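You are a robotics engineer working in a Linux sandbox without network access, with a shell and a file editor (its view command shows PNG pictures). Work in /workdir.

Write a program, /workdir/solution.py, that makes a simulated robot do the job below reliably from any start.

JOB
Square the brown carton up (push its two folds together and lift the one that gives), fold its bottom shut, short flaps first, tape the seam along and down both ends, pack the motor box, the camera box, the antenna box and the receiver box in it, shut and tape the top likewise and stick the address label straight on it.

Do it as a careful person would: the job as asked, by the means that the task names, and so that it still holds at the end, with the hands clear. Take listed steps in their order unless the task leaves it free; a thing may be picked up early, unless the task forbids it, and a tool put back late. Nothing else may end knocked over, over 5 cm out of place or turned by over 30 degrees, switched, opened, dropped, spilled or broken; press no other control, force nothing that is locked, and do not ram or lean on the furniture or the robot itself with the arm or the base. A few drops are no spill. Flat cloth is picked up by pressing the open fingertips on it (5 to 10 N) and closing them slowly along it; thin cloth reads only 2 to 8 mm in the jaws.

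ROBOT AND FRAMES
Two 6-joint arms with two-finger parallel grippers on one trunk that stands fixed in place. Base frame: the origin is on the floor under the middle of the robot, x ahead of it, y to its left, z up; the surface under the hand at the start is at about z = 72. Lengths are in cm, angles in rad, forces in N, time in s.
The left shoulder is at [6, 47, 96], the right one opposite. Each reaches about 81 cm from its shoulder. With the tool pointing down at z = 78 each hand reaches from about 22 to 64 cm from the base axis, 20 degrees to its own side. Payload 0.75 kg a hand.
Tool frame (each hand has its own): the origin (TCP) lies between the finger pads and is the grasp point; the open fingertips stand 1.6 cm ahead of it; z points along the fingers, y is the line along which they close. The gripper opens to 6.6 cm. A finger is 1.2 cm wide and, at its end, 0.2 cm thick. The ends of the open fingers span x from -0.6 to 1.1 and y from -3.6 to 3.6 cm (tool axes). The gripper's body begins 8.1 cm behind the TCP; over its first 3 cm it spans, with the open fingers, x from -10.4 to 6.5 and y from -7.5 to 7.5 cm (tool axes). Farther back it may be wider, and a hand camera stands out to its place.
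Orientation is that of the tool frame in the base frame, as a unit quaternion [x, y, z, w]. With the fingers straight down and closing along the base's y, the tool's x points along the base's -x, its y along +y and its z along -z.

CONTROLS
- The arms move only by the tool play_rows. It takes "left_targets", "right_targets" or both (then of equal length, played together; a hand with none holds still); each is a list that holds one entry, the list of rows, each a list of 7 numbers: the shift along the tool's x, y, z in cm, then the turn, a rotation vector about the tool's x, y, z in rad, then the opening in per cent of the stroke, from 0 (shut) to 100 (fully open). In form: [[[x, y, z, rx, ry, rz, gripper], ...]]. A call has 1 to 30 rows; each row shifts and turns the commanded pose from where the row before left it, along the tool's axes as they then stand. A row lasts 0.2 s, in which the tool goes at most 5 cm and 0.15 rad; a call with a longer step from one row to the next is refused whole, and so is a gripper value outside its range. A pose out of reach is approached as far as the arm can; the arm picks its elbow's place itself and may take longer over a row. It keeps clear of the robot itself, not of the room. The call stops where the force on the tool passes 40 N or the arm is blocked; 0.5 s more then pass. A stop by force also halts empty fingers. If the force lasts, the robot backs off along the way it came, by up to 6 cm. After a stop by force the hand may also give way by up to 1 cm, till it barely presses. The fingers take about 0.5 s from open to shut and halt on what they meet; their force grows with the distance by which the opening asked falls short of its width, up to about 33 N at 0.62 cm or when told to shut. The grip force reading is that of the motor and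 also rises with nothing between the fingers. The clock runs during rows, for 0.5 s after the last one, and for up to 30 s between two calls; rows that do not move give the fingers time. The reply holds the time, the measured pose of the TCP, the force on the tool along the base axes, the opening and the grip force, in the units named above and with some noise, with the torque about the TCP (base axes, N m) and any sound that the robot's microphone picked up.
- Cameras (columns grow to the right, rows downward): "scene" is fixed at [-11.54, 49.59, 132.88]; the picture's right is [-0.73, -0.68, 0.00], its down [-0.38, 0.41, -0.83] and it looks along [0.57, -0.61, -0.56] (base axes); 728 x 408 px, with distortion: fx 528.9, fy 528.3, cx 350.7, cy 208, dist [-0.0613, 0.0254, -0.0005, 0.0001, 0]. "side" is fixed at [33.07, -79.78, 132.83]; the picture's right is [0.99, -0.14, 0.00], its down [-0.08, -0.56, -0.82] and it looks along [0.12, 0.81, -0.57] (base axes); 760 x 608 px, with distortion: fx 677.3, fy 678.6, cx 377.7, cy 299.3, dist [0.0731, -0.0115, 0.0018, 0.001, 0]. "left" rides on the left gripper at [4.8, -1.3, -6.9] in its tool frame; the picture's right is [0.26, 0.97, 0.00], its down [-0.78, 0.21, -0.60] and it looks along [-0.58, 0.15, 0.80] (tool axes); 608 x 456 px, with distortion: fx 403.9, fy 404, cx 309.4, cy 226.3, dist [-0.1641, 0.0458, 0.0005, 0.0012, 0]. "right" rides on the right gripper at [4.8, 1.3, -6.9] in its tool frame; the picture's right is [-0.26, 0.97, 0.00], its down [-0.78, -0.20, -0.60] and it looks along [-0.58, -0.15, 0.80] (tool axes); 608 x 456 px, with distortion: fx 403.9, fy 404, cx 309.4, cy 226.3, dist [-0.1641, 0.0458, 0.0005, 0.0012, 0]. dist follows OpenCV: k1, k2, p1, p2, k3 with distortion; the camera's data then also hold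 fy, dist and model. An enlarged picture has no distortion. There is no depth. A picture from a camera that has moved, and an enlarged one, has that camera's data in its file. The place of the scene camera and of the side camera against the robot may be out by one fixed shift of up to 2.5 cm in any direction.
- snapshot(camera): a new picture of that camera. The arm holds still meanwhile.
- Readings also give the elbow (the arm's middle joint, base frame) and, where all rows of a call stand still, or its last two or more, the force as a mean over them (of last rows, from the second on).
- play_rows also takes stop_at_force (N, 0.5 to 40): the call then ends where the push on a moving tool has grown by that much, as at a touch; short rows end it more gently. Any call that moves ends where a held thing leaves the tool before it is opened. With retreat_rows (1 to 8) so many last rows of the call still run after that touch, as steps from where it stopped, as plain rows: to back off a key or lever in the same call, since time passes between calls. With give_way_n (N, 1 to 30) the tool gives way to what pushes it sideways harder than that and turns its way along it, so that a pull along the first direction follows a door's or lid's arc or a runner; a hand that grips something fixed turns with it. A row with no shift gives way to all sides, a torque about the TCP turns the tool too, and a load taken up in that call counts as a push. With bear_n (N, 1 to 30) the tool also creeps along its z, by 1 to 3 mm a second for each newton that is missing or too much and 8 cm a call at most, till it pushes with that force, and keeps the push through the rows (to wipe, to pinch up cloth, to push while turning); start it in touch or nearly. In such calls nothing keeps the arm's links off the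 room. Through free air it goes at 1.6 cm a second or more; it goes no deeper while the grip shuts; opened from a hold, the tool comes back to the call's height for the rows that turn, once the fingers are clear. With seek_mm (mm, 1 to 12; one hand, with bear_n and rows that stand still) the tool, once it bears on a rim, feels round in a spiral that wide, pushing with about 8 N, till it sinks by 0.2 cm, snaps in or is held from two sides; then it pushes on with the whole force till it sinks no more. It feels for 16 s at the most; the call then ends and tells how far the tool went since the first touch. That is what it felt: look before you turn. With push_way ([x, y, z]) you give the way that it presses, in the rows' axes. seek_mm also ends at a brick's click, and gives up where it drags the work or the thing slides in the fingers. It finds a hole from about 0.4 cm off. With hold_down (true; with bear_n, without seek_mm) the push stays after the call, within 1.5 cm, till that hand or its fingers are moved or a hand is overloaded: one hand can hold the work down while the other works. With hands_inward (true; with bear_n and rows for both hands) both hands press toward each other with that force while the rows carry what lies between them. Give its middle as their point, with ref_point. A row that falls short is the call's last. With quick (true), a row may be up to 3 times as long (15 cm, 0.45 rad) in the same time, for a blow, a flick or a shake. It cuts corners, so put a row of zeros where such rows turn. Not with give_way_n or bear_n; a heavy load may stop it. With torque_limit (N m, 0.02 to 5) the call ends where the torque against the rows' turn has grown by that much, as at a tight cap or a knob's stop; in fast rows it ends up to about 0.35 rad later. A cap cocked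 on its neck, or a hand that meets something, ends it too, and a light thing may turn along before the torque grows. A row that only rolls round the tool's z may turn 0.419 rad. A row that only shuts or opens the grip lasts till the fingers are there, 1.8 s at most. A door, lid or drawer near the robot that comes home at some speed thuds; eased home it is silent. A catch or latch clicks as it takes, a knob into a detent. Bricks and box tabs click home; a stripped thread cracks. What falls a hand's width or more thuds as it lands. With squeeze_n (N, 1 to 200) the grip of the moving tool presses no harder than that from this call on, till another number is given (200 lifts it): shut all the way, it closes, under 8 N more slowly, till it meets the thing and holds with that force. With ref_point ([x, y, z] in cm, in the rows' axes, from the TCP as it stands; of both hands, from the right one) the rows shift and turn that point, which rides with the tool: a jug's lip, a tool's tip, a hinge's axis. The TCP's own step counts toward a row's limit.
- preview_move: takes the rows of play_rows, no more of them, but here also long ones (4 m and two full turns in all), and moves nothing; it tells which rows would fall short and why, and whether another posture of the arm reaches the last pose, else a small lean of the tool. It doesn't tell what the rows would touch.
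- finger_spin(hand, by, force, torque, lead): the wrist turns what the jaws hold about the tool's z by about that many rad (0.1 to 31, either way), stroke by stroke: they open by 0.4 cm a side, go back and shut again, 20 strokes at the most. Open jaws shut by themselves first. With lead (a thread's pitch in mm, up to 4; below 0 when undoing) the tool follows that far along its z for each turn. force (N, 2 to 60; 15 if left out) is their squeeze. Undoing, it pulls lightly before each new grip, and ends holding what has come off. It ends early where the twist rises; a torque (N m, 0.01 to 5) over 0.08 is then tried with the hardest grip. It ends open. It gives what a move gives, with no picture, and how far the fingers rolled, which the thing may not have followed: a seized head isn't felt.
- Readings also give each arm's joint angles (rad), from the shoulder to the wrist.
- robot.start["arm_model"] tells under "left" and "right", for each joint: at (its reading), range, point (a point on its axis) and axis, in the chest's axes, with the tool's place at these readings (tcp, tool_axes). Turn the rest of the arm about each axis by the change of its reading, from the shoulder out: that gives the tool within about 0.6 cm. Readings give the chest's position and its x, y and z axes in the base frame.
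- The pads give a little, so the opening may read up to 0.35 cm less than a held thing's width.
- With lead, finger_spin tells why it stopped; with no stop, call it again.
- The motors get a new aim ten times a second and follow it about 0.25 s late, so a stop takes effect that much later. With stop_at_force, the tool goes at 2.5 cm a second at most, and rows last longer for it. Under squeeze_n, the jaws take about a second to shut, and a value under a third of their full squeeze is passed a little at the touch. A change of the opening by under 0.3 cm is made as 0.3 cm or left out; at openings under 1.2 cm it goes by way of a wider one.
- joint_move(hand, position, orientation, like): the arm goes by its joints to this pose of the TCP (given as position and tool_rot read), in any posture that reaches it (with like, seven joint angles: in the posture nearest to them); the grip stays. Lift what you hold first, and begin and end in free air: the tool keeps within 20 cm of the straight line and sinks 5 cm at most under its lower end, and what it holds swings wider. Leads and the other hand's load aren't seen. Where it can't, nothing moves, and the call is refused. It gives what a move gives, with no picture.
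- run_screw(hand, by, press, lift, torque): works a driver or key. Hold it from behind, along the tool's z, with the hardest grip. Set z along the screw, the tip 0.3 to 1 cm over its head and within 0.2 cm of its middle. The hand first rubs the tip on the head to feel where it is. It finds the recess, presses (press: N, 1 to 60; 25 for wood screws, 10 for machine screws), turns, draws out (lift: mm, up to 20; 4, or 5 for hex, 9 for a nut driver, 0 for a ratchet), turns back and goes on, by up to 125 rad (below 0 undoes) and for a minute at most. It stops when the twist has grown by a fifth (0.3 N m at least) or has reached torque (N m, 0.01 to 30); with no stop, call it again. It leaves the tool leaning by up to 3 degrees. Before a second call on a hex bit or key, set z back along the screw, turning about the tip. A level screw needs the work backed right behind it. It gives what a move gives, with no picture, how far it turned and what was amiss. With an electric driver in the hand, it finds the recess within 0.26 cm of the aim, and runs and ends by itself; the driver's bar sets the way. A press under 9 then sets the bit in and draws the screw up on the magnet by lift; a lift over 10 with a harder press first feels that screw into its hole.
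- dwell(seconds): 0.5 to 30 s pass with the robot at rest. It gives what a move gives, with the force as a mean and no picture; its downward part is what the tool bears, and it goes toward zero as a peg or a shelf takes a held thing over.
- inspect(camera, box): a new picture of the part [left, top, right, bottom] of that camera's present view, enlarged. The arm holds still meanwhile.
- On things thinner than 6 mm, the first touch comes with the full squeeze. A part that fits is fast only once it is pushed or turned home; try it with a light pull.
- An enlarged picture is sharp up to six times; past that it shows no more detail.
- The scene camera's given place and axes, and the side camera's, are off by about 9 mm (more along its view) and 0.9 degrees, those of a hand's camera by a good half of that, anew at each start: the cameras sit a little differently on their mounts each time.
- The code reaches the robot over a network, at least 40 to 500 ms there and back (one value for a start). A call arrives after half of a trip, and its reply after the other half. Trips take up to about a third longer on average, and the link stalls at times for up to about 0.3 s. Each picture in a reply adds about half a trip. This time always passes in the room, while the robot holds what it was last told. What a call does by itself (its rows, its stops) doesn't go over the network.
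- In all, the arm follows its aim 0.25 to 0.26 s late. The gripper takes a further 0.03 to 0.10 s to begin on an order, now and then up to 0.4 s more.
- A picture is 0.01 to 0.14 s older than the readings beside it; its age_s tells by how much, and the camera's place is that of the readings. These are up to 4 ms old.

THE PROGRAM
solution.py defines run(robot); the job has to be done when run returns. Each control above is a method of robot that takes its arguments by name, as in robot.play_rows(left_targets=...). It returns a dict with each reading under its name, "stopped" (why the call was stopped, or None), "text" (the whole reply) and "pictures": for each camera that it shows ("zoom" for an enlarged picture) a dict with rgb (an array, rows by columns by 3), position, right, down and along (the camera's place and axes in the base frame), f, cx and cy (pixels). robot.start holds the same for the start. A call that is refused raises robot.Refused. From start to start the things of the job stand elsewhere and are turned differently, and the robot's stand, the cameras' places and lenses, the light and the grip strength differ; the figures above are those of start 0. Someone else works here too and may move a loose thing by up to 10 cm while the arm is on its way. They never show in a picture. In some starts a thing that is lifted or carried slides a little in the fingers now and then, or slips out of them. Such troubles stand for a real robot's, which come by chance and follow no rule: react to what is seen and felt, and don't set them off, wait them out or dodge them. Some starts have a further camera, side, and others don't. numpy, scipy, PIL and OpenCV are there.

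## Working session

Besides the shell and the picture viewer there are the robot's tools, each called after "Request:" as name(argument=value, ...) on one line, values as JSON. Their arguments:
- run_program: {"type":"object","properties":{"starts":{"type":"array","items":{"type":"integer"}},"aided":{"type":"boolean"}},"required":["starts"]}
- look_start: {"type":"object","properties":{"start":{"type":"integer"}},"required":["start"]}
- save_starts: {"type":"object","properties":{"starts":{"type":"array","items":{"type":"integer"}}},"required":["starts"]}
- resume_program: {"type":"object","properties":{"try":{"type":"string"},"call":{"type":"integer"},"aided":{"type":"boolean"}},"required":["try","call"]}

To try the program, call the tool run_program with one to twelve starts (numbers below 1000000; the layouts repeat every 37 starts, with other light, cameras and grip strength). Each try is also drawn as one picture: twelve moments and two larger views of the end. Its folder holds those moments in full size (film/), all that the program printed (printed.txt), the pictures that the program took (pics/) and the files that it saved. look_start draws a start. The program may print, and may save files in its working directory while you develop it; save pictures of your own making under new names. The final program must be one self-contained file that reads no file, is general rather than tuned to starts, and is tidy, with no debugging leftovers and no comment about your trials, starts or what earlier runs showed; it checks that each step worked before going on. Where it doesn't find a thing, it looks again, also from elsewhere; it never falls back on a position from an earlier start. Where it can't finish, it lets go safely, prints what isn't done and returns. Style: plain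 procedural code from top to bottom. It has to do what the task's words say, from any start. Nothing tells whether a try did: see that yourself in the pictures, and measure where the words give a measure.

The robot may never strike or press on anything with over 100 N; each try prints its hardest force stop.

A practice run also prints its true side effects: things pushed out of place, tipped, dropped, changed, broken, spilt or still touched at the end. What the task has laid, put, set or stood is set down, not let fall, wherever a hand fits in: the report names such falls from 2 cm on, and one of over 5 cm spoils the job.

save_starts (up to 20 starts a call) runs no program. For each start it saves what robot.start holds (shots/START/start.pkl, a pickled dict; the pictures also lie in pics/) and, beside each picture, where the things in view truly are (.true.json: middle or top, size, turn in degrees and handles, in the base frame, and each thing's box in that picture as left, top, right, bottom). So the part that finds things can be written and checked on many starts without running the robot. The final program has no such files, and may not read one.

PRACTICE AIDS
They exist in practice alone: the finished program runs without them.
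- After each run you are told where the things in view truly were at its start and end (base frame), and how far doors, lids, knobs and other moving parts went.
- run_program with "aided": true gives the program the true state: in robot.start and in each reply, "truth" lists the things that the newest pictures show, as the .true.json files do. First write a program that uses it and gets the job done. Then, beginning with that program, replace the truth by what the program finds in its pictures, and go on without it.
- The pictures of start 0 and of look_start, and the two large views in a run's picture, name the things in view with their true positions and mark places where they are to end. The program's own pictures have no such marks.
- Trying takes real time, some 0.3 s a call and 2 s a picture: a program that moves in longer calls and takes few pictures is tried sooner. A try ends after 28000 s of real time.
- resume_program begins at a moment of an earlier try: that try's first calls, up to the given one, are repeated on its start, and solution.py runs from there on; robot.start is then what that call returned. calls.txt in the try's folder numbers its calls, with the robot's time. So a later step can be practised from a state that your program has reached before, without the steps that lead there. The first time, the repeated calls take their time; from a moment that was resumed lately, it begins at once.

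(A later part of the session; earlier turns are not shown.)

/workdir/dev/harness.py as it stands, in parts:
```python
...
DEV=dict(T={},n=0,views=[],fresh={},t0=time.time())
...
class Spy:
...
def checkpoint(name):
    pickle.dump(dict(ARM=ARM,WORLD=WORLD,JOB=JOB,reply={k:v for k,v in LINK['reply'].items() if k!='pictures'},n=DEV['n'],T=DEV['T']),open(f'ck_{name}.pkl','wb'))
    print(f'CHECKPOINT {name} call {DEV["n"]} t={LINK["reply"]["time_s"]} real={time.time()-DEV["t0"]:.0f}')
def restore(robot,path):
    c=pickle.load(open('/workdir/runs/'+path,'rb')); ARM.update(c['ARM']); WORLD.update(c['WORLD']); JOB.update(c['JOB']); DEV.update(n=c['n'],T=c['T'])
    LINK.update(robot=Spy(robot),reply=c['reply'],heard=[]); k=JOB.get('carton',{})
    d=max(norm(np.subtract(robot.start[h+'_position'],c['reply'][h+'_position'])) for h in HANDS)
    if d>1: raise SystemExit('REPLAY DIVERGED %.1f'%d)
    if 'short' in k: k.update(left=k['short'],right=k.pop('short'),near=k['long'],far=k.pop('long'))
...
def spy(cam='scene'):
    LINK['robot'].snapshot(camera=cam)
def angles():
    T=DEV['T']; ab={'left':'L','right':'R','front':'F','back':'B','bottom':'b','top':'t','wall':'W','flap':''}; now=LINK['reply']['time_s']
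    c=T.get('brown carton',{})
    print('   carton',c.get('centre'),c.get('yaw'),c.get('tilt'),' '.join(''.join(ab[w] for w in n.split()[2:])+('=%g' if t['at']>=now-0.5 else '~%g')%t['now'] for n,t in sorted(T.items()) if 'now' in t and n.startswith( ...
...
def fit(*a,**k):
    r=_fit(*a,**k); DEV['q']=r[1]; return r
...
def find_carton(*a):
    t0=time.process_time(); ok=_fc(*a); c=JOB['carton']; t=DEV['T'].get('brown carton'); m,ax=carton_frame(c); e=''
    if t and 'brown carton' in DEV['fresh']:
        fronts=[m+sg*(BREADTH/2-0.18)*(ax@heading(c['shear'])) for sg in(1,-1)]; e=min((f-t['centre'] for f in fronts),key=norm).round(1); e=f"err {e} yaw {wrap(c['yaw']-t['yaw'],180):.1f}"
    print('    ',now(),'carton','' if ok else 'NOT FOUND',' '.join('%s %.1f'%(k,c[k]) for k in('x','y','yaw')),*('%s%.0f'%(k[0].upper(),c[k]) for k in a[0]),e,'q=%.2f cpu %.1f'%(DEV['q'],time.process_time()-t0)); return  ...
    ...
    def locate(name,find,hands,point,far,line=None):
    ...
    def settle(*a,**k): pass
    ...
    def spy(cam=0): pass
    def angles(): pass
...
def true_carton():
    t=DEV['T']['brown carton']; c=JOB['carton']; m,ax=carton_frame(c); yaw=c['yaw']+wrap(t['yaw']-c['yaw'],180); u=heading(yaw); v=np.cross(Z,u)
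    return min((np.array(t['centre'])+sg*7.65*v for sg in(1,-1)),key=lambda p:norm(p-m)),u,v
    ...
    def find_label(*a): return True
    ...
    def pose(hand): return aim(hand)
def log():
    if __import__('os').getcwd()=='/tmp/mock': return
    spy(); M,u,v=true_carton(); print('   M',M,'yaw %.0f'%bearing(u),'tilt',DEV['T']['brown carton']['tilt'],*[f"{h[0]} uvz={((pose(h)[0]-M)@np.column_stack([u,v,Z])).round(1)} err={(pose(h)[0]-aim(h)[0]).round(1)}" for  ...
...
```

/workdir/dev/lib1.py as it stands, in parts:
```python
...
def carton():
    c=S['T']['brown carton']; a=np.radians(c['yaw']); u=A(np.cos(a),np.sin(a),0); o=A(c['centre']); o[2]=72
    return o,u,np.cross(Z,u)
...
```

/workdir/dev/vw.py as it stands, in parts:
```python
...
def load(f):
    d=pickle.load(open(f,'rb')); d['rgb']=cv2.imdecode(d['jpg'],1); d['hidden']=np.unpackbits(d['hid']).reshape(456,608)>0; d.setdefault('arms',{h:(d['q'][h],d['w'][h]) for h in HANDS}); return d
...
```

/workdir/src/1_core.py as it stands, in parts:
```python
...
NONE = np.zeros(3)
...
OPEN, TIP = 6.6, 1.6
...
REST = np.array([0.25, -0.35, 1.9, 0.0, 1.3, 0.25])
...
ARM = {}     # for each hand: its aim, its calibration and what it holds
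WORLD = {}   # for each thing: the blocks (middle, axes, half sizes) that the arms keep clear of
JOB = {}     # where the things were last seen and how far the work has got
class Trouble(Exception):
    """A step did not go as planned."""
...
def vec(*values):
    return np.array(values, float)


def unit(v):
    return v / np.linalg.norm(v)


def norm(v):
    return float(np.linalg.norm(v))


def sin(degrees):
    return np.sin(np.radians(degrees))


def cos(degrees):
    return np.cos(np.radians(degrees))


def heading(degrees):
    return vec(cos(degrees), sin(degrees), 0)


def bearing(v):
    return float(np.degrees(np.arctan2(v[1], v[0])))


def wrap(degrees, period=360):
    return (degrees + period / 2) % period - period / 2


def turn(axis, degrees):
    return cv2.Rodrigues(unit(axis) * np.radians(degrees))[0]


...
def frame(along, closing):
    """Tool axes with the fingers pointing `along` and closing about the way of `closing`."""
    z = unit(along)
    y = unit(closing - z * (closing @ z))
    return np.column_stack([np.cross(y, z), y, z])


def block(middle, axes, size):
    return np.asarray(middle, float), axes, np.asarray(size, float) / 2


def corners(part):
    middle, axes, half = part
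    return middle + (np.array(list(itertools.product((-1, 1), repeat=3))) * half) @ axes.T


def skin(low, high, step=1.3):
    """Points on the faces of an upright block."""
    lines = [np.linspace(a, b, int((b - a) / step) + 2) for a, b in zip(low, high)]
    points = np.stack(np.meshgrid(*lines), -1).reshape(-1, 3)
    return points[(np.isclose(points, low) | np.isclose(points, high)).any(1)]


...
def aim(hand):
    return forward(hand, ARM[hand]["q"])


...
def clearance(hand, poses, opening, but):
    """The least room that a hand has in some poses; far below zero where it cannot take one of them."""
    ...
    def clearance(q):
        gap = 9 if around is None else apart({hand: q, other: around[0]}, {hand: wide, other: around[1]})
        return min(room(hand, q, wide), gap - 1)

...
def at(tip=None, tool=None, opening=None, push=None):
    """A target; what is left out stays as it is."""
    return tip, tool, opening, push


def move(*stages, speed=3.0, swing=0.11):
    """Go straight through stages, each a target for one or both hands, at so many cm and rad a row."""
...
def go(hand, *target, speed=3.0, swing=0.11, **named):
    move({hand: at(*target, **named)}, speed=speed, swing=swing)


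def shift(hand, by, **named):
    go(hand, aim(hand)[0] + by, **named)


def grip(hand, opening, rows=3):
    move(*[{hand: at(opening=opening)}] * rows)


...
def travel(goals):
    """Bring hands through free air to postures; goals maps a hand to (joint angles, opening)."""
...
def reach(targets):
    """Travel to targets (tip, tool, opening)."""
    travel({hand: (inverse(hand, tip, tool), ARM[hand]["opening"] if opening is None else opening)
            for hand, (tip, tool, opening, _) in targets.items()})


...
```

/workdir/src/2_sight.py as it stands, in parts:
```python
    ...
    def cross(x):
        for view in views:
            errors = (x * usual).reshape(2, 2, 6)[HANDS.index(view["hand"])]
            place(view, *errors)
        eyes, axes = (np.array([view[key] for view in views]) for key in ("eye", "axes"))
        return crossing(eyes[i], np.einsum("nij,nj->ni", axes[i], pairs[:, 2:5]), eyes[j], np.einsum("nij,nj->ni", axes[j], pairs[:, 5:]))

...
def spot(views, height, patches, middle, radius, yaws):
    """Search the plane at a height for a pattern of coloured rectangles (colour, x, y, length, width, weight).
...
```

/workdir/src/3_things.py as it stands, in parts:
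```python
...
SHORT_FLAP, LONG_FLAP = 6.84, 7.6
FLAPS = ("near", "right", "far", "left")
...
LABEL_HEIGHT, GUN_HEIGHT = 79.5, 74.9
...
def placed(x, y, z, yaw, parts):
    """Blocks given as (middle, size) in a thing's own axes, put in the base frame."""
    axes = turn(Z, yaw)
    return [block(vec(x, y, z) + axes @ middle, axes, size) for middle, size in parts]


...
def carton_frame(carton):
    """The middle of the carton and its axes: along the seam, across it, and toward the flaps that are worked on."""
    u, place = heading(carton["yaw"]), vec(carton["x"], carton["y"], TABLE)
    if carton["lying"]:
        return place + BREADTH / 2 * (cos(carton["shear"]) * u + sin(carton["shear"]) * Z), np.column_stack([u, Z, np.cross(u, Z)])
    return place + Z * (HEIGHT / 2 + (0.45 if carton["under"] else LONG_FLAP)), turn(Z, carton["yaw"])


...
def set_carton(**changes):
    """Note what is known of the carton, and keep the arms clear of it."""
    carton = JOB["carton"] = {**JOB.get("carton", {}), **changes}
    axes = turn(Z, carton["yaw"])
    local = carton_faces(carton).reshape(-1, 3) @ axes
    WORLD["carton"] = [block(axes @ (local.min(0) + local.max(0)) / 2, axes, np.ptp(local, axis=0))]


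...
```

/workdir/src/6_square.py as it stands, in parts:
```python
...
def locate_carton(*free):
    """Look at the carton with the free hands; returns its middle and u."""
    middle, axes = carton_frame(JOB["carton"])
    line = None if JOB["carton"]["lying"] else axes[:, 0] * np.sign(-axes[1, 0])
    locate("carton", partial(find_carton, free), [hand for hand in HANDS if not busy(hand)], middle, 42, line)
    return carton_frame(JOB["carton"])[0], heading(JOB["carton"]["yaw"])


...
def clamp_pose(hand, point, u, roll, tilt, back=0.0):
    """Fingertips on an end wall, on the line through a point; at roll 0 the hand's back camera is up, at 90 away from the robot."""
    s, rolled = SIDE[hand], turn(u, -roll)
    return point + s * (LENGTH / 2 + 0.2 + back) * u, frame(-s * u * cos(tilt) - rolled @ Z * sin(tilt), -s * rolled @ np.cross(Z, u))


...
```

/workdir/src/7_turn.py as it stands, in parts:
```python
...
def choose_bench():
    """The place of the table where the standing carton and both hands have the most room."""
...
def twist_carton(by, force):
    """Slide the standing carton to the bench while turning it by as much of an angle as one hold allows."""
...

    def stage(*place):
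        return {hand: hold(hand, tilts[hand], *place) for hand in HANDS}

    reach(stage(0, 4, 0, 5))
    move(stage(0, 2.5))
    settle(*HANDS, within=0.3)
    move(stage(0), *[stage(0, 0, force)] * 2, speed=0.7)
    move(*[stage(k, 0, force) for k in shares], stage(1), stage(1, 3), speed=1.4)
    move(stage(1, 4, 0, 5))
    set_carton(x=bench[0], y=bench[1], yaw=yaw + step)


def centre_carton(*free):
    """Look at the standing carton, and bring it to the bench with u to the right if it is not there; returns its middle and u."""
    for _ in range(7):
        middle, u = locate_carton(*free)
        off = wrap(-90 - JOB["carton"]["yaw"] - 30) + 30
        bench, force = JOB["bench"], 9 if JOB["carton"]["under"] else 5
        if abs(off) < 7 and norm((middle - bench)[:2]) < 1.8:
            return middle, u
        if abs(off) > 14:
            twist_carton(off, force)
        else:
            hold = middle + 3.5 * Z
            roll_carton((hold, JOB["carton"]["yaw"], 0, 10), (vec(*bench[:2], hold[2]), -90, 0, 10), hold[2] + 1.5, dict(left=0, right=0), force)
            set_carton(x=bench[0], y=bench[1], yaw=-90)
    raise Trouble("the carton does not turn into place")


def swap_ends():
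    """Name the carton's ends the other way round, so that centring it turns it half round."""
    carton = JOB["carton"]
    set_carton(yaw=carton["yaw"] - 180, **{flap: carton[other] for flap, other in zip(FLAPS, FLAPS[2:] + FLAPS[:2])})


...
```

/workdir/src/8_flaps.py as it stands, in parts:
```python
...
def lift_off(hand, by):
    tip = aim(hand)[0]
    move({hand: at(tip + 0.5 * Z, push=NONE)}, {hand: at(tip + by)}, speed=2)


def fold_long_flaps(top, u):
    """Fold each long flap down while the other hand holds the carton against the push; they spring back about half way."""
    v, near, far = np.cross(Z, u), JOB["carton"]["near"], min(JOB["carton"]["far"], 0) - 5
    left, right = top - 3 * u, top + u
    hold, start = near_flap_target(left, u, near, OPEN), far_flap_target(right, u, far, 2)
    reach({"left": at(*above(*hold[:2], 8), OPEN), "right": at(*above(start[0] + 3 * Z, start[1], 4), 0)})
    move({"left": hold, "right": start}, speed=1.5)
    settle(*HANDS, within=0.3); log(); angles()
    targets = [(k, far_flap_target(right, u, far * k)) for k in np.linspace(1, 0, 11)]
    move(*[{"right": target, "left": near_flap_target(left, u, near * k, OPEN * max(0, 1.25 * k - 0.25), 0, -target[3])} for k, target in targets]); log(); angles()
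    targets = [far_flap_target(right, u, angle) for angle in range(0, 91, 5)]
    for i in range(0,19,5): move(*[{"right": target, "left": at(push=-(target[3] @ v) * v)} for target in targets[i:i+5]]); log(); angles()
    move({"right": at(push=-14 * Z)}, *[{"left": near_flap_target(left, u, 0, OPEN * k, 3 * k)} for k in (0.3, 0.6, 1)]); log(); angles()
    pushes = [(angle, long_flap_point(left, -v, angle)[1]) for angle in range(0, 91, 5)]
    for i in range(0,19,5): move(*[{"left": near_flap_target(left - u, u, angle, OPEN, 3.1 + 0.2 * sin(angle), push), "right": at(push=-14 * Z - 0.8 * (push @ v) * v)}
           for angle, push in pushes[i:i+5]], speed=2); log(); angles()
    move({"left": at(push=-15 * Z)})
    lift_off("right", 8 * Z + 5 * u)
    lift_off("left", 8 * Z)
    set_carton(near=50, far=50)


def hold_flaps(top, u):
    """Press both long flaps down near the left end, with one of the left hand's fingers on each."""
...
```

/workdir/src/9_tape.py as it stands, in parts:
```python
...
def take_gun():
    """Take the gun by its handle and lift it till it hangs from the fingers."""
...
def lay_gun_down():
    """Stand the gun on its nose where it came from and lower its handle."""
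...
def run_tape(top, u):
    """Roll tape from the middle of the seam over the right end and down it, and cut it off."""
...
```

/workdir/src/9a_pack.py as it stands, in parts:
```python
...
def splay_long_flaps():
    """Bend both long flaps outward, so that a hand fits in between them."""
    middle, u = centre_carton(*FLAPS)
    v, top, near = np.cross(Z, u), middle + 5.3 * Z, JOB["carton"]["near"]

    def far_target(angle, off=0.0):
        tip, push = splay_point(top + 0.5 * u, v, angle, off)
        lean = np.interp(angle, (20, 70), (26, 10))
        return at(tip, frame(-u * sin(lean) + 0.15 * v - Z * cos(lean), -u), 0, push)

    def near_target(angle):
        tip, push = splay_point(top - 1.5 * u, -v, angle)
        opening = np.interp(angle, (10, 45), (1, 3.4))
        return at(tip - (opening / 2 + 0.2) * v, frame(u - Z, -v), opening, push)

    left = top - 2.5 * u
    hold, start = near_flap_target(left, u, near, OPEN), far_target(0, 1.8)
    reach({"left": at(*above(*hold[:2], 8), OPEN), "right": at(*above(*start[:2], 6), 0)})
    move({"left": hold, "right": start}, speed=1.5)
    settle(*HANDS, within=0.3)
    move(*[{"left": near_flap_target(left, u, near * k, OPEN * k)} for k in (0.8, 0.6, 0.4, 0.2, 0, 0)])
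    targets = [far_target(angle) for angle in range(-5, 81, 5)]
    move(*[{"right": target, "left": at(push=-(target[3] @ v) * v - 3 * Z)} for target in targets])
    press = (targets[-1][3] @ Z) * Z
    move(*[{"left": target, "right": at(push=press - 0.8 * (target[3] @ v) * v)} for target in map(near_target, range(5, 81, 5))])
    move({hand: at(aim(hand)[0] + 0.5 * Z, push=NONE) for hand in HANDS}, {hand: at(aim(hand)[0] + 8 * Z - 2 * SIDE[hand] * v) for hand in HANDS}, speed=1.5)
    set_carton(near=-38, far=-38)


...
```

```bash
cd /workdir && python - <<'E'
p='src/3_things.py'; s=open(p).read()
s=s.replace('(0.45 if carton["under"] else LONG_FLAP)','(0.2 if carton["under"] else LONG_FLAP)')
open(p,'w').write(s)
p='src/9a_pack.py'; s=open(p).read()
s=s.replace('middle + 5.3 * Z, JOB','middle + 5.5 * Z, JOB')
open(p,'w').write(s)
p='src/8_flaps.py'; s=open(p).read()
s=s.replace('; log(); angles()','')
s=s.replace('''    for i in range(0,19,5): move(*[{"right": target, "left": at(push=-(target[3] @ v) * v)} for target in targets[i:i+5]])''','''    move(*[{"right": target, "left": at(push=-(target[3] @ v) * v)} for target in targets])''')
s=s.replace('''    for i in range(0,19,5): move(*[{"left": near''','''    move(*[{"left": near''').replace('pushes[i:i+5]]','pushes]')
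open(p,'w').write(s)
E
cat > src/9b_label.py <<'E'


# ---------------------------------------------------------------- the label

def label_pose(middle, yaw, pitch, skew, roll, back=0.0):
    """The left hand's pinch on the near end of a label, which slopes away from it by `pitch`."""
    tool = turn(Z, yaw) @ turn(Y, pitch) @ turn(Z, skew) @ frame(X, roll * Z)
    return middle - 3 * heading(yaw) - back * unit(tool[:, 2] * (1, 1, 0)), tool


def press_pose(point, u):
    return point, frame(-u * sin(14) - Z * cos(14), np.cross(Z, u))


def best_pinch(top, u):
    """The roomiest way to take the label and lay it on: (pitch at the feeder, pitch on the carton, skew, roll)."""
    options = []
    for skew, roll in itertools.product((0, -20, 20, -40, 40, -60, 60), (1, -1)):
        def taking(pitch):
            poses = [label_pose(JOB["label"][0] + rise * Z, JOB["label"][1], pitch, skew, roll, back) for back, rise in ((0, 0), (3, 0), (4, 6))]
            return min(clearance("left", poses, 2.6, ("label", "feeder")), clearance("left", poses[1:], 2.6, ("label",)), 2) - 0.03 * pitch

        def laying(pitch):
            poses = [label_pose(top + rise * Z, bearing(u), pitch, skew, roll, back) for back, rise in ((0, 2), (4, 2), (0, 8))]
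            return min(clearance("left", poses, 0, ()), 1.2) - 0.02 * pitch

        pitches = max((13, 22, 32), key=taking), max((25, 35, 45), key=laying)
        options.append((taking(pitches[0]) + laying(pitches[1]) - 0.015 * abs(skew), *pitches, skew, roll))
    print('   pinch', max(options))
    return max(options)[1:]


def take_label(pitch, skew, roll):
    """Pinch the end of the label that stands out of the feeder and peel it off."""
    def hold(back, rise=0.0):
        return label_pose(JOB["label"][0] + rise * Z, JOB["label"][1], pitch, skew, roll, back)

    reach({"left": at(*hold(4, 6), 2.6)})
    go("left", *hold(3))
    settle("left")
    go("left", *hold(0), speed=0.7)
    settle("left")
    grip("left", 0, 4)
    shift("left", 6 * Z - 4 * heading(JOB["label"][1]), speed=0.7)
    del WORLD["label"]
    tip, tool = aim("left")
    ARM["left"]["load"] = skin((-1.5, -3, -4), (7.5, 3, 0), 2) @ turn(Z, JOB["label"][1]).T @ tool
    shift("left", 4 * Z)


def find_laid_label(top, views, radius):
    def parts(x, y, yaw):
        return placed(x, y, top[2], yaw, [(NONE, (9, 6, 0.05))])

    guess = spot(views, top[2], [("white", 0, 0, 9, 6, 1), ("brown", 0, 0, 9, 6, -1), ("brown", 0, 0, 14, 11, 2)], top, 8, range(0, 180, 10))
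    found, quality = fit(views, lambda *x: [("white", [corners(part) for part in parts(*x)])], guess, (0.6, 0.6, 4), 0.3)
    JOB["laid label"] = vec(*found[:2], top[2]), found[2]
    print('   laid', found, quality)
    return quality > 0.3 and find_carton((), views, radius)


def locate_laid_label(top):
    """Where the label lies on the carton, and by what angle it is askew."""
    locate("label", partial(find_laid_label, top), ["right"], top, 30)
    middle, yaw = JOB["laid label"]
    return middle, wrap(yaw - JOB["carton"]["yaw"], 180)


def press_label(points, u, opening):
    """Press the label down at some points with the right hand's fingertips."""
    reach({"right": at(*press_pose(points[0] + 5 * Z, u), opening)})
    go("right", points[0] + 1.5 * Z)
    settle("right")
    for point in points:
        move({"right": at(point + 1.5 * Z)}, *[{"right": at(point, push=-12 * Z)}] * 3, {"right": at(point + 1.5 * Z, push=NONE)}, speed=0.8)
    shift("right", 5 * Z)


def stick_label():
    """Lay the label on the top along the seam, straighten it and press it down."""
    middle, u = centre_carton()
    top = middle + 5.3 * Z
    place = JOB["label"][0]
    locate("label", lambda views, radius: find_label(views, place, radius), ["left"], place, 30)
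    take, lay, skew, roll = best_pinch(top, u)
    take_label(take, skew, roll); lab('taken')
    yaw, middle = bearing(u), top - u
    reach({"left": at(*label_pose(middle + 8 * Z, yaw, lay, skew, roll))})
    go("left", *label_pose(middle + 5 * Z, yaw, lay, skew, roll))
    settle("left"); lab('above')
    for _ in range(3):
        go("left", *label_pose(middle + 1.4 * Z, yaw, lay, skew, roll), speed=0.7); lab('down')
        laid, askew = locate_laid_label(top); print('   askew', askew)
        if abs(askew) < 2:
            break
        yaw -= askew
        shift("left", 4 * Z)
        go("left", *label_pose(middle + 5.4 * Z, yaw, lay, skew, roll))
    press_label([laid + 3.2 * u, laid + 1.2 * u], u, 0); lab('pressed')
    ARM["left"]["load"] = None
    grip("left", 0.8)
    go("left", *label_pose(middle + 1.8 * Z, yaw, lay, skew, roll, 3.5), speed=0.7); lab('out')
    shift("left", 7 * Z - 5 * u); lab('up')
    travel({"left": (REST, OPEN)})
    press_label([laid + along * u for along in (0, -3)], u, 0)
    press_label([laid + along * u for along in (-3.4, 0, 3.4)], u, 4); lab('end')
    laid, askew = locate_laid_label(top); print('   askew', askew)
E
cat >> dev/harness.py <<'E'
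def lab(tag):
    if __import__('os').getcwd()=='/tmp/mock': return
    spy(); t=DEV['T']['address label']; M,u,v=true_carton(); ax=np.column_stack([u,v,Z])
    print('   label',tag,((np.array(t['centre'])-M)@ax).round(1),'askew %.0f'%wrap(t['yaw']+90-bearing(u),180),'tilt',t.get('tilt'),t.get('foot_top_z'),'left tip',((pose('left')[0]-M)@ax).round(1),'M',M.round(1),'' if 'address label' in DEV['fresh'] else 'OLD')
if __import__('os').getcwd()=='/tmp/mock':
    def locate_laid_label(top): return top,0
E
cat > dev/m8.py <<'E'
def main(robot):
    import json,glob
    restore(robot,'096_start0/ck_held2.pkl')
    for s in range(37):
        T={}
        for f in glob.glob(f'/workdir/shots/{s}/pics/*.true.json'):
            for t in json.load(open(f)): T[t['name']]=t
        l=T['address label']; x,y,_=l['centre']; yaw=l['yaw']+90
        WORLD['label']=placed(x,y,LABEL_HEIGHT,yaw,[((0,0,0),(9,6,0.05))]); WORLD['feeder']=placed(x,y,LABEL_HEIGHT,yaw,[((3.8,0,-3.75),(12,11.8,7.5))]); JOB['label']=vec(x,y,LABEL_HEIGHT),yaw
        WORLD['leaflet']=[block((90,0,80),np.eye(3),(2,2,2))]
        choose_bench(); set_carton(x=JOB['bench'][0],y=JOB['bench'][1],yaw=-90,near=90,far=90,left=90,right=90)
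        print(s,JOB['bench'][:2],x,y,yaw,end=''); best_pinch(carton_frame(JOB['carton'])[0]+5.3*Z-heading(-90),heading(-90))
E
dev/mk dev/m8.py && python dev/mock.py 0 096_start0/ck_held2.pkl | sed 's/np.float64//g' | cut -c1-150
```

```text
05:55:24
Traceback (most recent call last):
  File "/workdir/solution.py", line 1906, in run
    try: main(robot)
         ~~~~^^^^^^^
  File "/workdir/solution.py", line 1969, in main
    for t in json.load(open(f)): T[t['name']]=t
                                   ~^^^^^^^^
TypeError: string indices must be integers, not 'str'
END t 843.7 calls 509 real 0
MOCK OK 0 calls 843.7 s
```

```bash
cd /workdir && sed -i "s/for t in json.load(open(f)): /for t in json.load(open(f))['things']: /" dev/m8.py && dev/mk dev/m8.py && python dev/mock.py 0 096_start0/ck_held2.pkl | sed 's/np.float64//g' | cut -c1-150
```

```text
05:55:32
0 [39. -9.] 56.1 13.2 24.0   pinch (2.01, 13, 25, -20, -1)
1 [39. -9.] 56.8 22.0 0.0   pinch (2.3099999999999996, 13, 25, 0, 1)
2 [ 37. -10.] 51.8 17.0 0.0   pinch (2.04, 22, 25, 0, 1)
3 [37. -9.] 53.4 19.4 -1.0   pinch (2.3099999999999996, 13, 25, 0, 1)
4 [39. -9.] 59.5 24.2 -1.0   pinch (2.3099999999999996, 13, 25, 0, 1)
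5 [39. -9.] 60.1 8.6 -18.0   pinch (2.3099999999999996, 13, 25, 0, -1)
6 [39. -9.] 61.7 19.1 -22.0   pinch (2.3099999999999996, 13, 25, 0, 1)
7 [37. -9.] 53.3 11.5 0.0   pinch (2.3099999999999996, 13, 25, 0, -1)
8 [39. -9.] 61.7 8.8 24.0   pinch ((0.8507921259740514), 32, 25, -20, -1)
9 [39. -9.] 56.6 19.2 -1.0   pinch (2.3099999999999996, 13, 25, 0, 1)
10 [ 37. -10.] 51.8 17.0 0.0   pinch (2.04, 22, 25, 0, 1)
11 [38. -9.] 55.0 7.9 -1.0   pinch (2.01, 13, 25, -20, -1)
12 [ 37. -10.] 50.2 18.4 2.0   pinch (2.04, 22, 25, 0, 1)
13 [ 37. -10.] 49.5 16.0 9.0   pinch (2.04, 22, 25, 0, -1)
14 [37. -9.] 53.2 16.1 -10.0   pinch (2.3099999999999996, 13, 25, 0, 1)
15 [38. -9.] 54.5 17.0 9.0   pinch (2.3099999999999996, 13, 25, 0, -1)
16 [39. -9.] 61.9 6.7 4.0   pinch (1.44, 32, 25, -20, -1)
17 [39. -9.] 52.3 27.6 1.0   pinch (2.04, 22, 25, 0, 1)
18 [38. -9.] 51.8 27.0 0.0   pinch (2.04, 22, 25, 0, 1)
19 [39. -9.] 57.3 12.2 -17.0   pinch (2.3099999999999996, 13, 25, 0, 1)
20 [ 37. -10.] 49.0 17.4 11.0   pinch (2.04, 22, 25, 0, -1)
21 [39. -9.] 57.7 4.6 16.0   pinch ((-1.0613938207788465), 13, 25, -20, -1)
22 [39. -9.] 59.2 20.0 20.0   pinch (2.3099999999999996, 13, 25, 0, -1)
23 [37. -9.] 47.6 21.3 -11.0   pinch ((1.9024458554247252), 22, 25, 0, -1)
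24 [ 37. -10.] 50.0 23.4 1.0   pinch (2.04, 22, 25, 0, 1)
25 [39. -9.] 57.1 7.4 -1.0   pinch (2.01, 13, 25, -20, -1)
26 [37. -9.] 52.9 13.3 1.0   pinch (2.3099999999999996, 13, 25, 0, -1)
27 [ 37. -10.] 46.1 12.3 10.0   pinch (1.74, 32, 25, 0, -1)
28 [39. -9.] 58.4 5.6 -6.0   pinch ((1.5822143523106824), 13, 25, -20, -1)
29 [39. -9.] 63.3 15.8 15.0   pinch (2.3099999999999996, 13, 25, 0, -1)
30 [ 37. -11.] 51.8 5.3 9.0   pinch (1.44, 32, 25, -20, -1)
31 [37. -9.] 53.5 18.1 -1.0   pinch (2.3099999999999996, 13, 25, 0, 1)
32 [39. -9.] 61.3 9.5 28.0   pinch ((0.511209235285714), 22, 25, -20, -1)
33 [39. -9.] 56.6 10.1 0.0   pinch (2.01, 13, 25, -20, -1)
34 [39. -9.] 63.1 15.8 6.0   pinch (2.3099999999999996, 13, 25, 0, -1)
35 [38. -9.] 50.3 26.9 14.0   pinch (2.04, 22, 25, 0, 1)
36 [ 38. -10.] 52.5 18.4 4.0   pinch ((2.235785365196973), 13, 25, 0, 1)
END t 843.7 calls 509 real 38
MOCK OK 0 calls 843.7 s
```

```bash
cd /workdir && python - <<'E'
p='src/9b_label.py'; s=open(p).read()
s=s.replace('''lay it on: (pitch at the feeder, pitch on the carton, skew, roll)."""''','''lay it on: (merit, pitch at the feeder, pitch on the carton, skew, roll)."""''')
s=s.replace('''    return max(options)[1:]
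''','''    return max(options)


def push_carton_aside():
    """Push the shut carton a little to the right, away from the feeder."""
    middle, u = carton_frame(JOB["carton"])[0], heading(JOB["carton"]["yaw"])
    tip, tool = clamp_pose("left", middle + 3 * Z, u, 0, 10, 2.5)
    reach({"left": at(tip + 5 * Z, tool, OPEN)})
    move({"left": at(tip)}, {"left": at(tip + 7 * u, push=3 * u)}, {"left": at(tip + 4 * u, push=NONE)}, speed=1.2)
    shift("left", 5 * Z - u)
    set_carton(x=middle[0] + 4.5 * u[0], y=middle[1] + 4.5 * u[1])
''')
s=s.replace('''    middle, u = centre_carton()
    top = middle + 5.3 * Z
    place = JOB["label"][0]
    locate("label", lambda views, radius: find_label(views, place, radius), ["left"], place, 30)
    take, lay, skew, roll = best_pinch(top, u)
''','''    for pushes in range(3):
        middle, u = locate_carton()
        top, place = middle + 5.3 * Z, JOB["label"][0]
        locate("label", lambda views, radius: find_label(views, place, radius), ["left"], place, 30)
        merit, take, lay, skew, roll = best_pinch(top - u, u)
        if merit > 1.6 or pushes == 2:
            break
        push_carton_aside()
''')
open(p,'w').write(s)
p='src/9_tape.py'; s=open(p).read()
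s+='''

def tape_half():
    """Tape the right half of the seam and down the right end."""
    middle, u = centre_carton(*FLAPS)
    top = middle + 5.5 * Z
    hold_flaps(top, u)
    take_gun()
    run_tape(top, u)
    lift_off("left", 5 * Z)
    lay_gun_down()
'''
open(p,'w').write(s)
E
cat > dev/m6.py <<'E'
def main(robot):
    restore(robot,'096_start0/ck_held2.pkl'); middle,u=carton_frame(JOB['carton'])[0],heading(JOB['carton']['yaw']); top=middle+5.5*Z
    take_gun(); run_tape(top,u); lift_off('left',5*Z); lay_gun_down(); checkpoint('half2')
    swap_ends(); tape_half(); checkpoint('top')
    stick_label(); checkpoint('end')
E
dev/mk dev/m6.py && python dev/mock.py 0 096_start0/ck_held2.pkl | tail -12
```

```text
05:56:40
  slide (-9, np.float64(0.6620267513774896))
CHECKPOINT half2 call 537 t=907.9 real=1
  slide (-9, np.float64(0.6620267513774934))
CHECKPOINT top call 585 t=1036.7 real=8
   pinch (2.01, 13, 25, -20, -1)
   askew 0
   askew 0
CHECKPOINT end call 618 t=1121.2 real=11
END t 1121.2 calls 618 real 11
MOCK OK 109 calls 1121.2 s
```

Request:
resume_program(try="096_start0", call=509, aided=true)

```text
start 0: the program ran to its end; ended at 977 s after 69 calls; force stops 0; side effects: none; picture: runs/097_start0/film.png
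truly, at the start (base frame, cm): brown carton middle [44.3, -10.8, 72.2], turned -108.0 degrees; motor box middle [37.4, 23.9, 74.0], turned 157.0 degrees; brown carton inside top [40.1, -9.4, 79.8], turned -108.0 degrees; camera box middle [31.3, 6.9, 73.8], turned 117.0 degrees; antenna box middle [46.6, 22.0, 73.4], turned -79.0 degrees; receiver box middle [41.0, 9.2, 73.2], turned 88.0 degrees; address label middle [56.1, 13.2, 79.5], turned -66.0 degrees; label feeder middle [59.6, 14.8, 75.7], turned -66.0 degrees; brown carton left bottom flap middle [37.3, -4.9, 72.8], turned to 0.0 degrees (shut 90.0, open 0.0); brown carton back bottom flap middle [31.3, -22.4, 73.1], turned to 0.0 degrees (shut 90.0, open 0.0); brown carton front bottom flap middle [35.9, -8.1, 72.2], turned to 0.0 degrees (shut 90.0, open 0.0); brown carton back wall middle [39.8, -25.1, 73.1], turned to 178.0 degrees (shut 90.0, open 0.0); brown carton right bottom flap middle [30.6, -25.8, 72.4], turned to -0.0 degrees (shut 90.0, open 0.0); brown carton left wall middle [45.4, -7.5, 72.8], turned to 2.0 degrees (shut 90.0, open 0.0); brown carton right wall middle [38.7, -28.4, 72.4], turned to 2.0 degrees (shut 90.0, open 0.0); brown carton back top flap middle [48.2, -27.8, 73.1], turned to 0.0 degrees (shut 90.0, open 0.0)
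truly, at the end (base frame, cm): brown carton middle [47.2, -10.8, 77.2], turned -100.0 degrees; motor box middle [43.7, -8.8, 74.5], turned -103.0 degrees; camera box middle [36.7, -6.4, 74.4], turned 79.0 degrees; antenna box middle [42.4, -16.0, 74.1], turned -102.0 degrees; receiver box middle [36.2, -13.7, 73.9], turned 79.0 degrees; address label middle [56.1, 13.2, 79.5], turned -66.0 degrees; brown carton right top flap middle [38.3, -16.8, 81.7], turned to 92.9 degrees (shut 90.0, open 0.0); brown carton right wall middle [37.7, -20.6, 77.2], turned to 89.2 degrees (shut 90.0, open 0.0); brown carton left top flap middle [40.9, -2.3, 81.5], turned to 96.0 degrees (shut 90.0, open 0.0); brown carton left wall middle [41.5, 1.5, 77.2], turned to 89.2 degrees (shut 90.0, open 0.0); brown carton right bottom flap middle [38.3, -16.8, 72.5], turned to 89.7 degrees (shut 90.0, open 0.0); brown carton back top flap middle [35.8, -9.0, 82.3], turned to 90.4 degrees (shut 90.0, open 0.0); brown carton front top flap middle [43.4, -10.1, 82.3], turned to 90.6 degrees (shut 90.0, open 0.0); brown carton back wall middle [32.0, -8.4, 77.2], turned to 90.8 degrees (shut 90.0, open 0.0); brown carton front bottom flap middle [43.4, -10.1, 72.2], turned to 90.0 degrees (shut 90.0, open 0.0); label feeder middle [59.6, 14.8, 75.7], turned -66.0 degrees
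truly, parts that move: brown carton left bottom flap turns from 90 (shut) to 0 (open) degrees: 0 at the start, 0 to 94.5 on the way, 89.7 at the end; brown carton back bottom flap turns from 90 (shut) to 0 (open) degrees: 0 at the start, 0 to 90.5 on the way, 90 at the end; brown carton front bottom flap turns from 90 (shut) to 0 (open) degrees: 0 at the start, 0 to 90.5 on the way, 90 at the end; brown carton back wall turns from 90 (shut) to 0 (open) degrees: 178 at the start, 90.8 to 178 on the way, 90.8 at the end; brown carton right bottom flap turns from 90 (shut) to 0 (open) degrees: -0 at the start, -0 to 94.8 on the way, 89.7 at the end; brown carton left wall turns from 90 (shut) to 0 (open) degrees: 2 at the start, 2 to 89.2 on the way, 89.2 at the end; brown carton right wall turns from 90 (shut) to 0 (open) degrees: 2 at the start, 2 to 89.2 on the way, 89.2 at the end; brown carton back top flap turns from 90 (shut) to 0 (open) degrees: 0 at the start, -44.8 to 90.6 on the way, 90.4 at the end
p
  c1 t=880.9 roller uvz [10.3  0.6  0.7] lean 39 in tool [-4.3 -3.1 20.5] model [-4.  -3.4 20.1] swivel 4.9 F [14.  3. -0.] w 2.16 M [38.1 -9.3 77.2] -89 
  c2 t=883.0 roller uvz [12.5  0.6  0.1] lean 46 in tool [-4.3 -3.6 20.4] model [-4.  -3.4 20.1] swivel 6.8 F [ 1.  1. -0.] w 2.16 M [38.1 -9.3 77.2] -89 
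  c3 t=885.8 roller uvz [13.1  0.7 -2.4] lean 60 in tool [-4.3 -3.6 20.5] model [-4.  -3.4 20.1] swivel 10.1 F [ 1. -1. -0.] w 2.16 M [38.1 -9.3 77.2] -89 
      887.0 heard: rip
  c4 t=887.0 roller uvz [12.   0.9 -3.3] lean 58 in tool [-4.  -5.7 20.2] model [-4.  -3.4 20.1] swivel 9.9 F [ 1. -4.  2.] w 2.27 M [38.1 -9.3 77.2] -89 
      889.5 heard: rip, snap, rip
  tab t=889.5 roller uvz [12.1  0.9 -7.6] lean 61 in tool [-3.8 -5.8 20.2] model [-4.  -3.4 20.1] swivel 10.0 F [-5. -5.  1.] w 2.27 M [38.1 -9.3 77.2] -89 
      892.5 heard: snap
  lean t=892.5 roller uvz [13.8  1.4 -6.5] lean 26 in tool [-4.1 -6.1 20.2] model [-4.  -3.4 20.1] swivel 3.2 F [ 1. -5. -7.] w 2.27 M [38.1 -9.3 77.2] -89 
  off t=895.6 roller uvz [23.2  0.3 -7.3] lean 25 in tool [-3.8 -6.  20.2] model [-4.  -3.4 20.1] swivel 1.8 F [-6.  2. -8.] w 2.27 M [38.1 -9.3 77.2] -89 
CHECKPOINT half2 call 555 t=914.5 real=242
     917.9 carton  x 38.2 y -8.8 yaw -268.4 N90 R95 F90 L95 err [0.  0.4 0. ] yaw 0.6 q=0.87 cpu 0.7
     947.5 carton  x 39.1 y -8.7 yaw -169.5 N90 R95 F90 L95 err [-0.1  0.7  0. ] yaw 1.5 q=0.87 cpu 0.8
     971.0 carton  x 39.5 y -8.5 yaw -99.4 N90 R95 F90 L95 err [-0.1  1.   0. ] yaw 0.6 q=0.87 cpu 1.0
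Traceback (most recent call last):
  File "solution.py", line 1930, in run
    try: main(robot)
         ~~~~^^^^^^^
  File "solution.py", line 1990, in main
    swap_ends(); tape_half(); checkpoint('top')
                 ~~~~~~~~~^^
  File "solution.py", line 1668, in tape_half
    middle, u = centre_carton(*FLAPS)
                ~~~~~~~~~~~~~^^^^^^^^
  File "solution.py", line 1427, in centre_carton
    roll_carton((hold, JOB["carton"]["yaw"], 0, 10), (vec(*bench[:2], hold[2]), -90, 0, 10), hold[2] + 1.5, dict(left=0, right=0), force)
    ~~~~~~~~~~~^^^^^^^^^^^^^^^^^^^^^^^^^^^^^^^^^^^^^^^^^^^^^^^^^^^^^^^^^^^^^^^^^^^^^^^^^^^^^^^^^^^^^^^^^^^^^^^^^^^^^^^^^^^^^^^^^^^^^^^^^^
  File "solution.py", line 1354, in roll_carton
    move(clamp(*start, 2))
    ~~~~^^^^^^^^^^^^^^^^^^
  File "solution.py", line 412, in move
    raise Trouble("a straight move leaves the arm's reach")
<run_path>.Trouble: a straight move leaves the arm's reach
END t 976.5 calls 578 real 290
```

```bash
cd /workdir && head -16 runs/097_start0/printed.txt | cut -c1-200; cat dev/sv.py | head -30; python dev/sv.py 097_start0 -6
```

```text
     847.7 gun err [0.3 0.7] yaw 1.6 q=0.69 cpu 0.3 (old)
     850.0 gun err [0.3 0.8] yaw 1.3 q=0.49 cpu 0.4 
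  beside t=867.5 roller uvz [24.2 -0.1  3.4] lean 9 in tool [-3.6 -4.1 20.7] model [-3.3 -3.4 19.8] swivel -0.2 F [15.  4.  0.] w 2.16 M [38.1 -9.3 77.2] -89 
   hung [-12.76  -0.19] 0.8383955967147715
  above t=871.8 roller uvz [-2.7  0.2  2. ] lean 25 in tool [-4.3 -3.9 20.6] model [-3.9 -3.4 19.7] swivel 1.7 F [-14.  -9. -12.] w 2.16 M [38.1 -9.3 77.2] -89 
      873.8 heard: rip
  down t=873.8 roller uvz [-3.   0.3  0.6] lean 25 in tool [-4.2 -3.9 20.5] model [-3.9 -3.4 19.7] swivel 2.5 F [10.  6. 12.] w 2.16 M [38.1 -9.3 77.2] -89 
  slide (np.float64(-12.763989257812499), np.float64(-0.37547044893567755))
      879.1 heard: rip, rip, rip
  edge t=879.1 roller uvz [8.4 0.5 0.7] lean 33 in tool [-4.2 -3.2 20.5] model [-4.  -3.4 20.1] swivel 3.9 F [11.  4.  5.] w 2.16 M [38.1 -9.3 77.2] -89 
      880.9 heard: rip
  c1 t=880.9 roller uvz [10.3  0.6  0.7] lean 39 in tool [-4.3 -3.1 20.5] model [-4.  -3.4 20.1] swivel 4.9 F [14.  3. -0.] w 2.16 M [38.1 -9.3 77.2] -89 
  c2 t=883.0 roller uvz [12.5  0.6  0.1] lean 46 in tool [-4.3 -3.6 20.4] model [-4.  -3.4 20.1] swivel 6.8 F [ 1.  1. -0.] w 2.16 M [38.1 -9.3 77.2] -89 
  c3 t=885.8 roller uvz [13.1  0.7 -2.4] lean 60 in tool [-4.3 -3.6 20.5] model [-4.  -3.4 20.1] swivel 10.1 F [ 1. -1. -0.] w 2.16 M [38.1 -9.3 77.2] -89 
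      887.0 heard: rip
  c4 t=887.0 roller uvz [12.   0.9 -3.3] lean 58 in tool [-4.  -5.7 20.2] model [-4.  -3.4 20.1] swivel 9.9 F [ 1. -4.  2.] w 2.27 M [38.1 -9.3 77.2] -89 
#!/usr/bin/env python3
"sv.py RUN [first [count [step]]] : recorded views with the WORLD of the following view drawn in"
from vw import *
run=glob.glob('/workdir/runs/'+sys.argv[1]+'*')[0]; fs=sorted(glob.glob(run+'/view_*.pkl')); a=[int(x) for x in sys.argv[2:]]+[None]*3
V=[load(f) for f in fs]; idx=list(range(len(V))); idx=idx[a[0]:] if a[0] is None or a[0]<=0 else [i for i in idx if V[i]['n']>=a[0]]; idx=idx[::a[2]][:a[1] or 12]; ims=[]
for i in idx:
    v=V[i]; im=v['rgb'].copy(); im[v['hidden']]=im[v['hidden']]*0.6+np.array([0,0,50]); W=next((w for w in V[i+1:] if w['t']>v['t']),v)['WORLD']
    if not os.environ.get('RAW'):
      for n,ps in W.items():
        if n not in('table','deck','unseen'):
            for p in ps: outline(im,v,corners(p))
    else: im=v['rgb'].copy()
    cv2.putText(im,'%d %s t%s'%(v['n'],v['hand'][0],v['t']),(4,22),0,0.8,(255,255,0),2); ims.append(im)
sheet(ims,min(len(ims),4 if len(ims)>6 else 3 if len(ims)>4 or len(ims)==3 else 2),400 if len(ims)>6 else 500)
```

View /workdir/v/a.jpg

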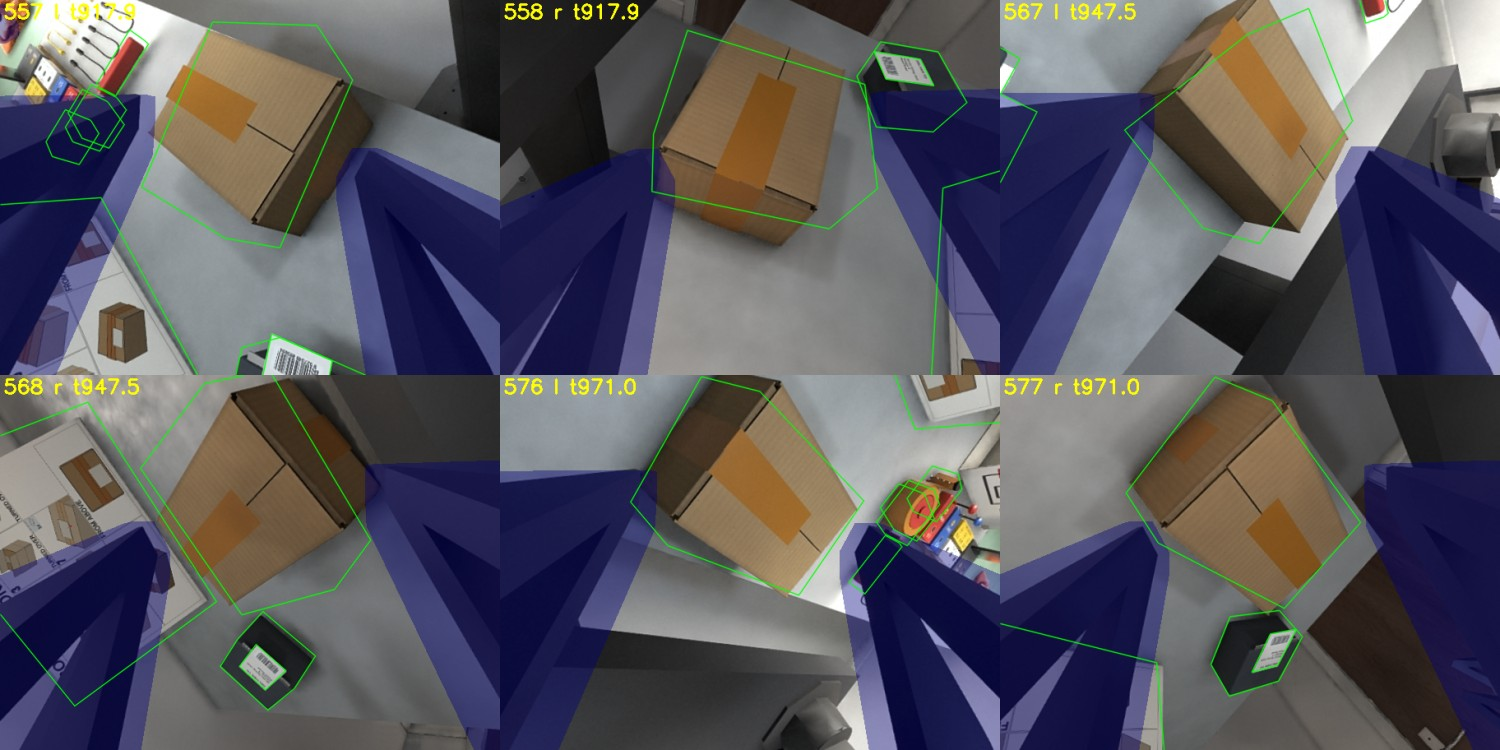

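```bash
cd /workdir && python - <<'E'
p='src/7_turn.py'; s=open(p).read()
s=s.replace('''    move(*[stage(k, 0, force) for k in shares], stage(1), stage(1, 3), speed=1.4)
''','''    twlog('held', start)
    move(*[stage(k, 0, force) for k in shares], speed=1.4)
    twlog('turned', start + step)
    move(stage(1)); twlog('eased', start + step)
    move(stage(1, 3), speed=1.4)
''')
a=s.index('        if abs(off) > 14:'); b=s.index('    raise Trouble("the carton does not turn')
s=s[:a]+'        twist_carton(off, force)\n'+s[b:]
open(p,'w').write(s)
E
cat >> dev/harness.py <<'E'
def twlog(tag,plan):
    if __import__('os').getcwd()=='/tmp/mock': return
    spy(); t=DEV['T']['brown carton']; u=heading(t['yaw']); d=lambda f:f('left')[0]-f('right')[0]; m=lambda f:(f('left')[0]+f('right')[0])/2
    print('   tw',tag,'plan %.1f'%plan,'true-plan %.1f'%wrap(t['yaw']-plan,180),'hands-aim %.1f'%wrap(bearing(d(pose))-bearing(d(aim))),'span %.1f'%(norm(d(pose))-norm(d(aim))),'mid err',(m(pose)-m(aim)).round(1),'mid',m(pose).round(1),'true',(t['centre']+7.65*np.cross(u,Z)).round(1))
E
cat > dev/m6.py <<'E'
def main(robot):
    restore(robot,'097_start0/ck_half2.pkl')
    swap_ends(); tape_half(); checkpoint('top')
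    stick_label(); checkpoint('end')
E
dev/mk dev/m6.py && python dev/mock.py 0 097_start0/ck_half2.pkl | tail -5
```

```text
06:03:04
   askew 0
   askew 0
CHECKPOINT end call 640 t=1130.6 real=4
END t 1130.6 calls 640 real 4
MOCK OK 85 calls 1130.6 s
```

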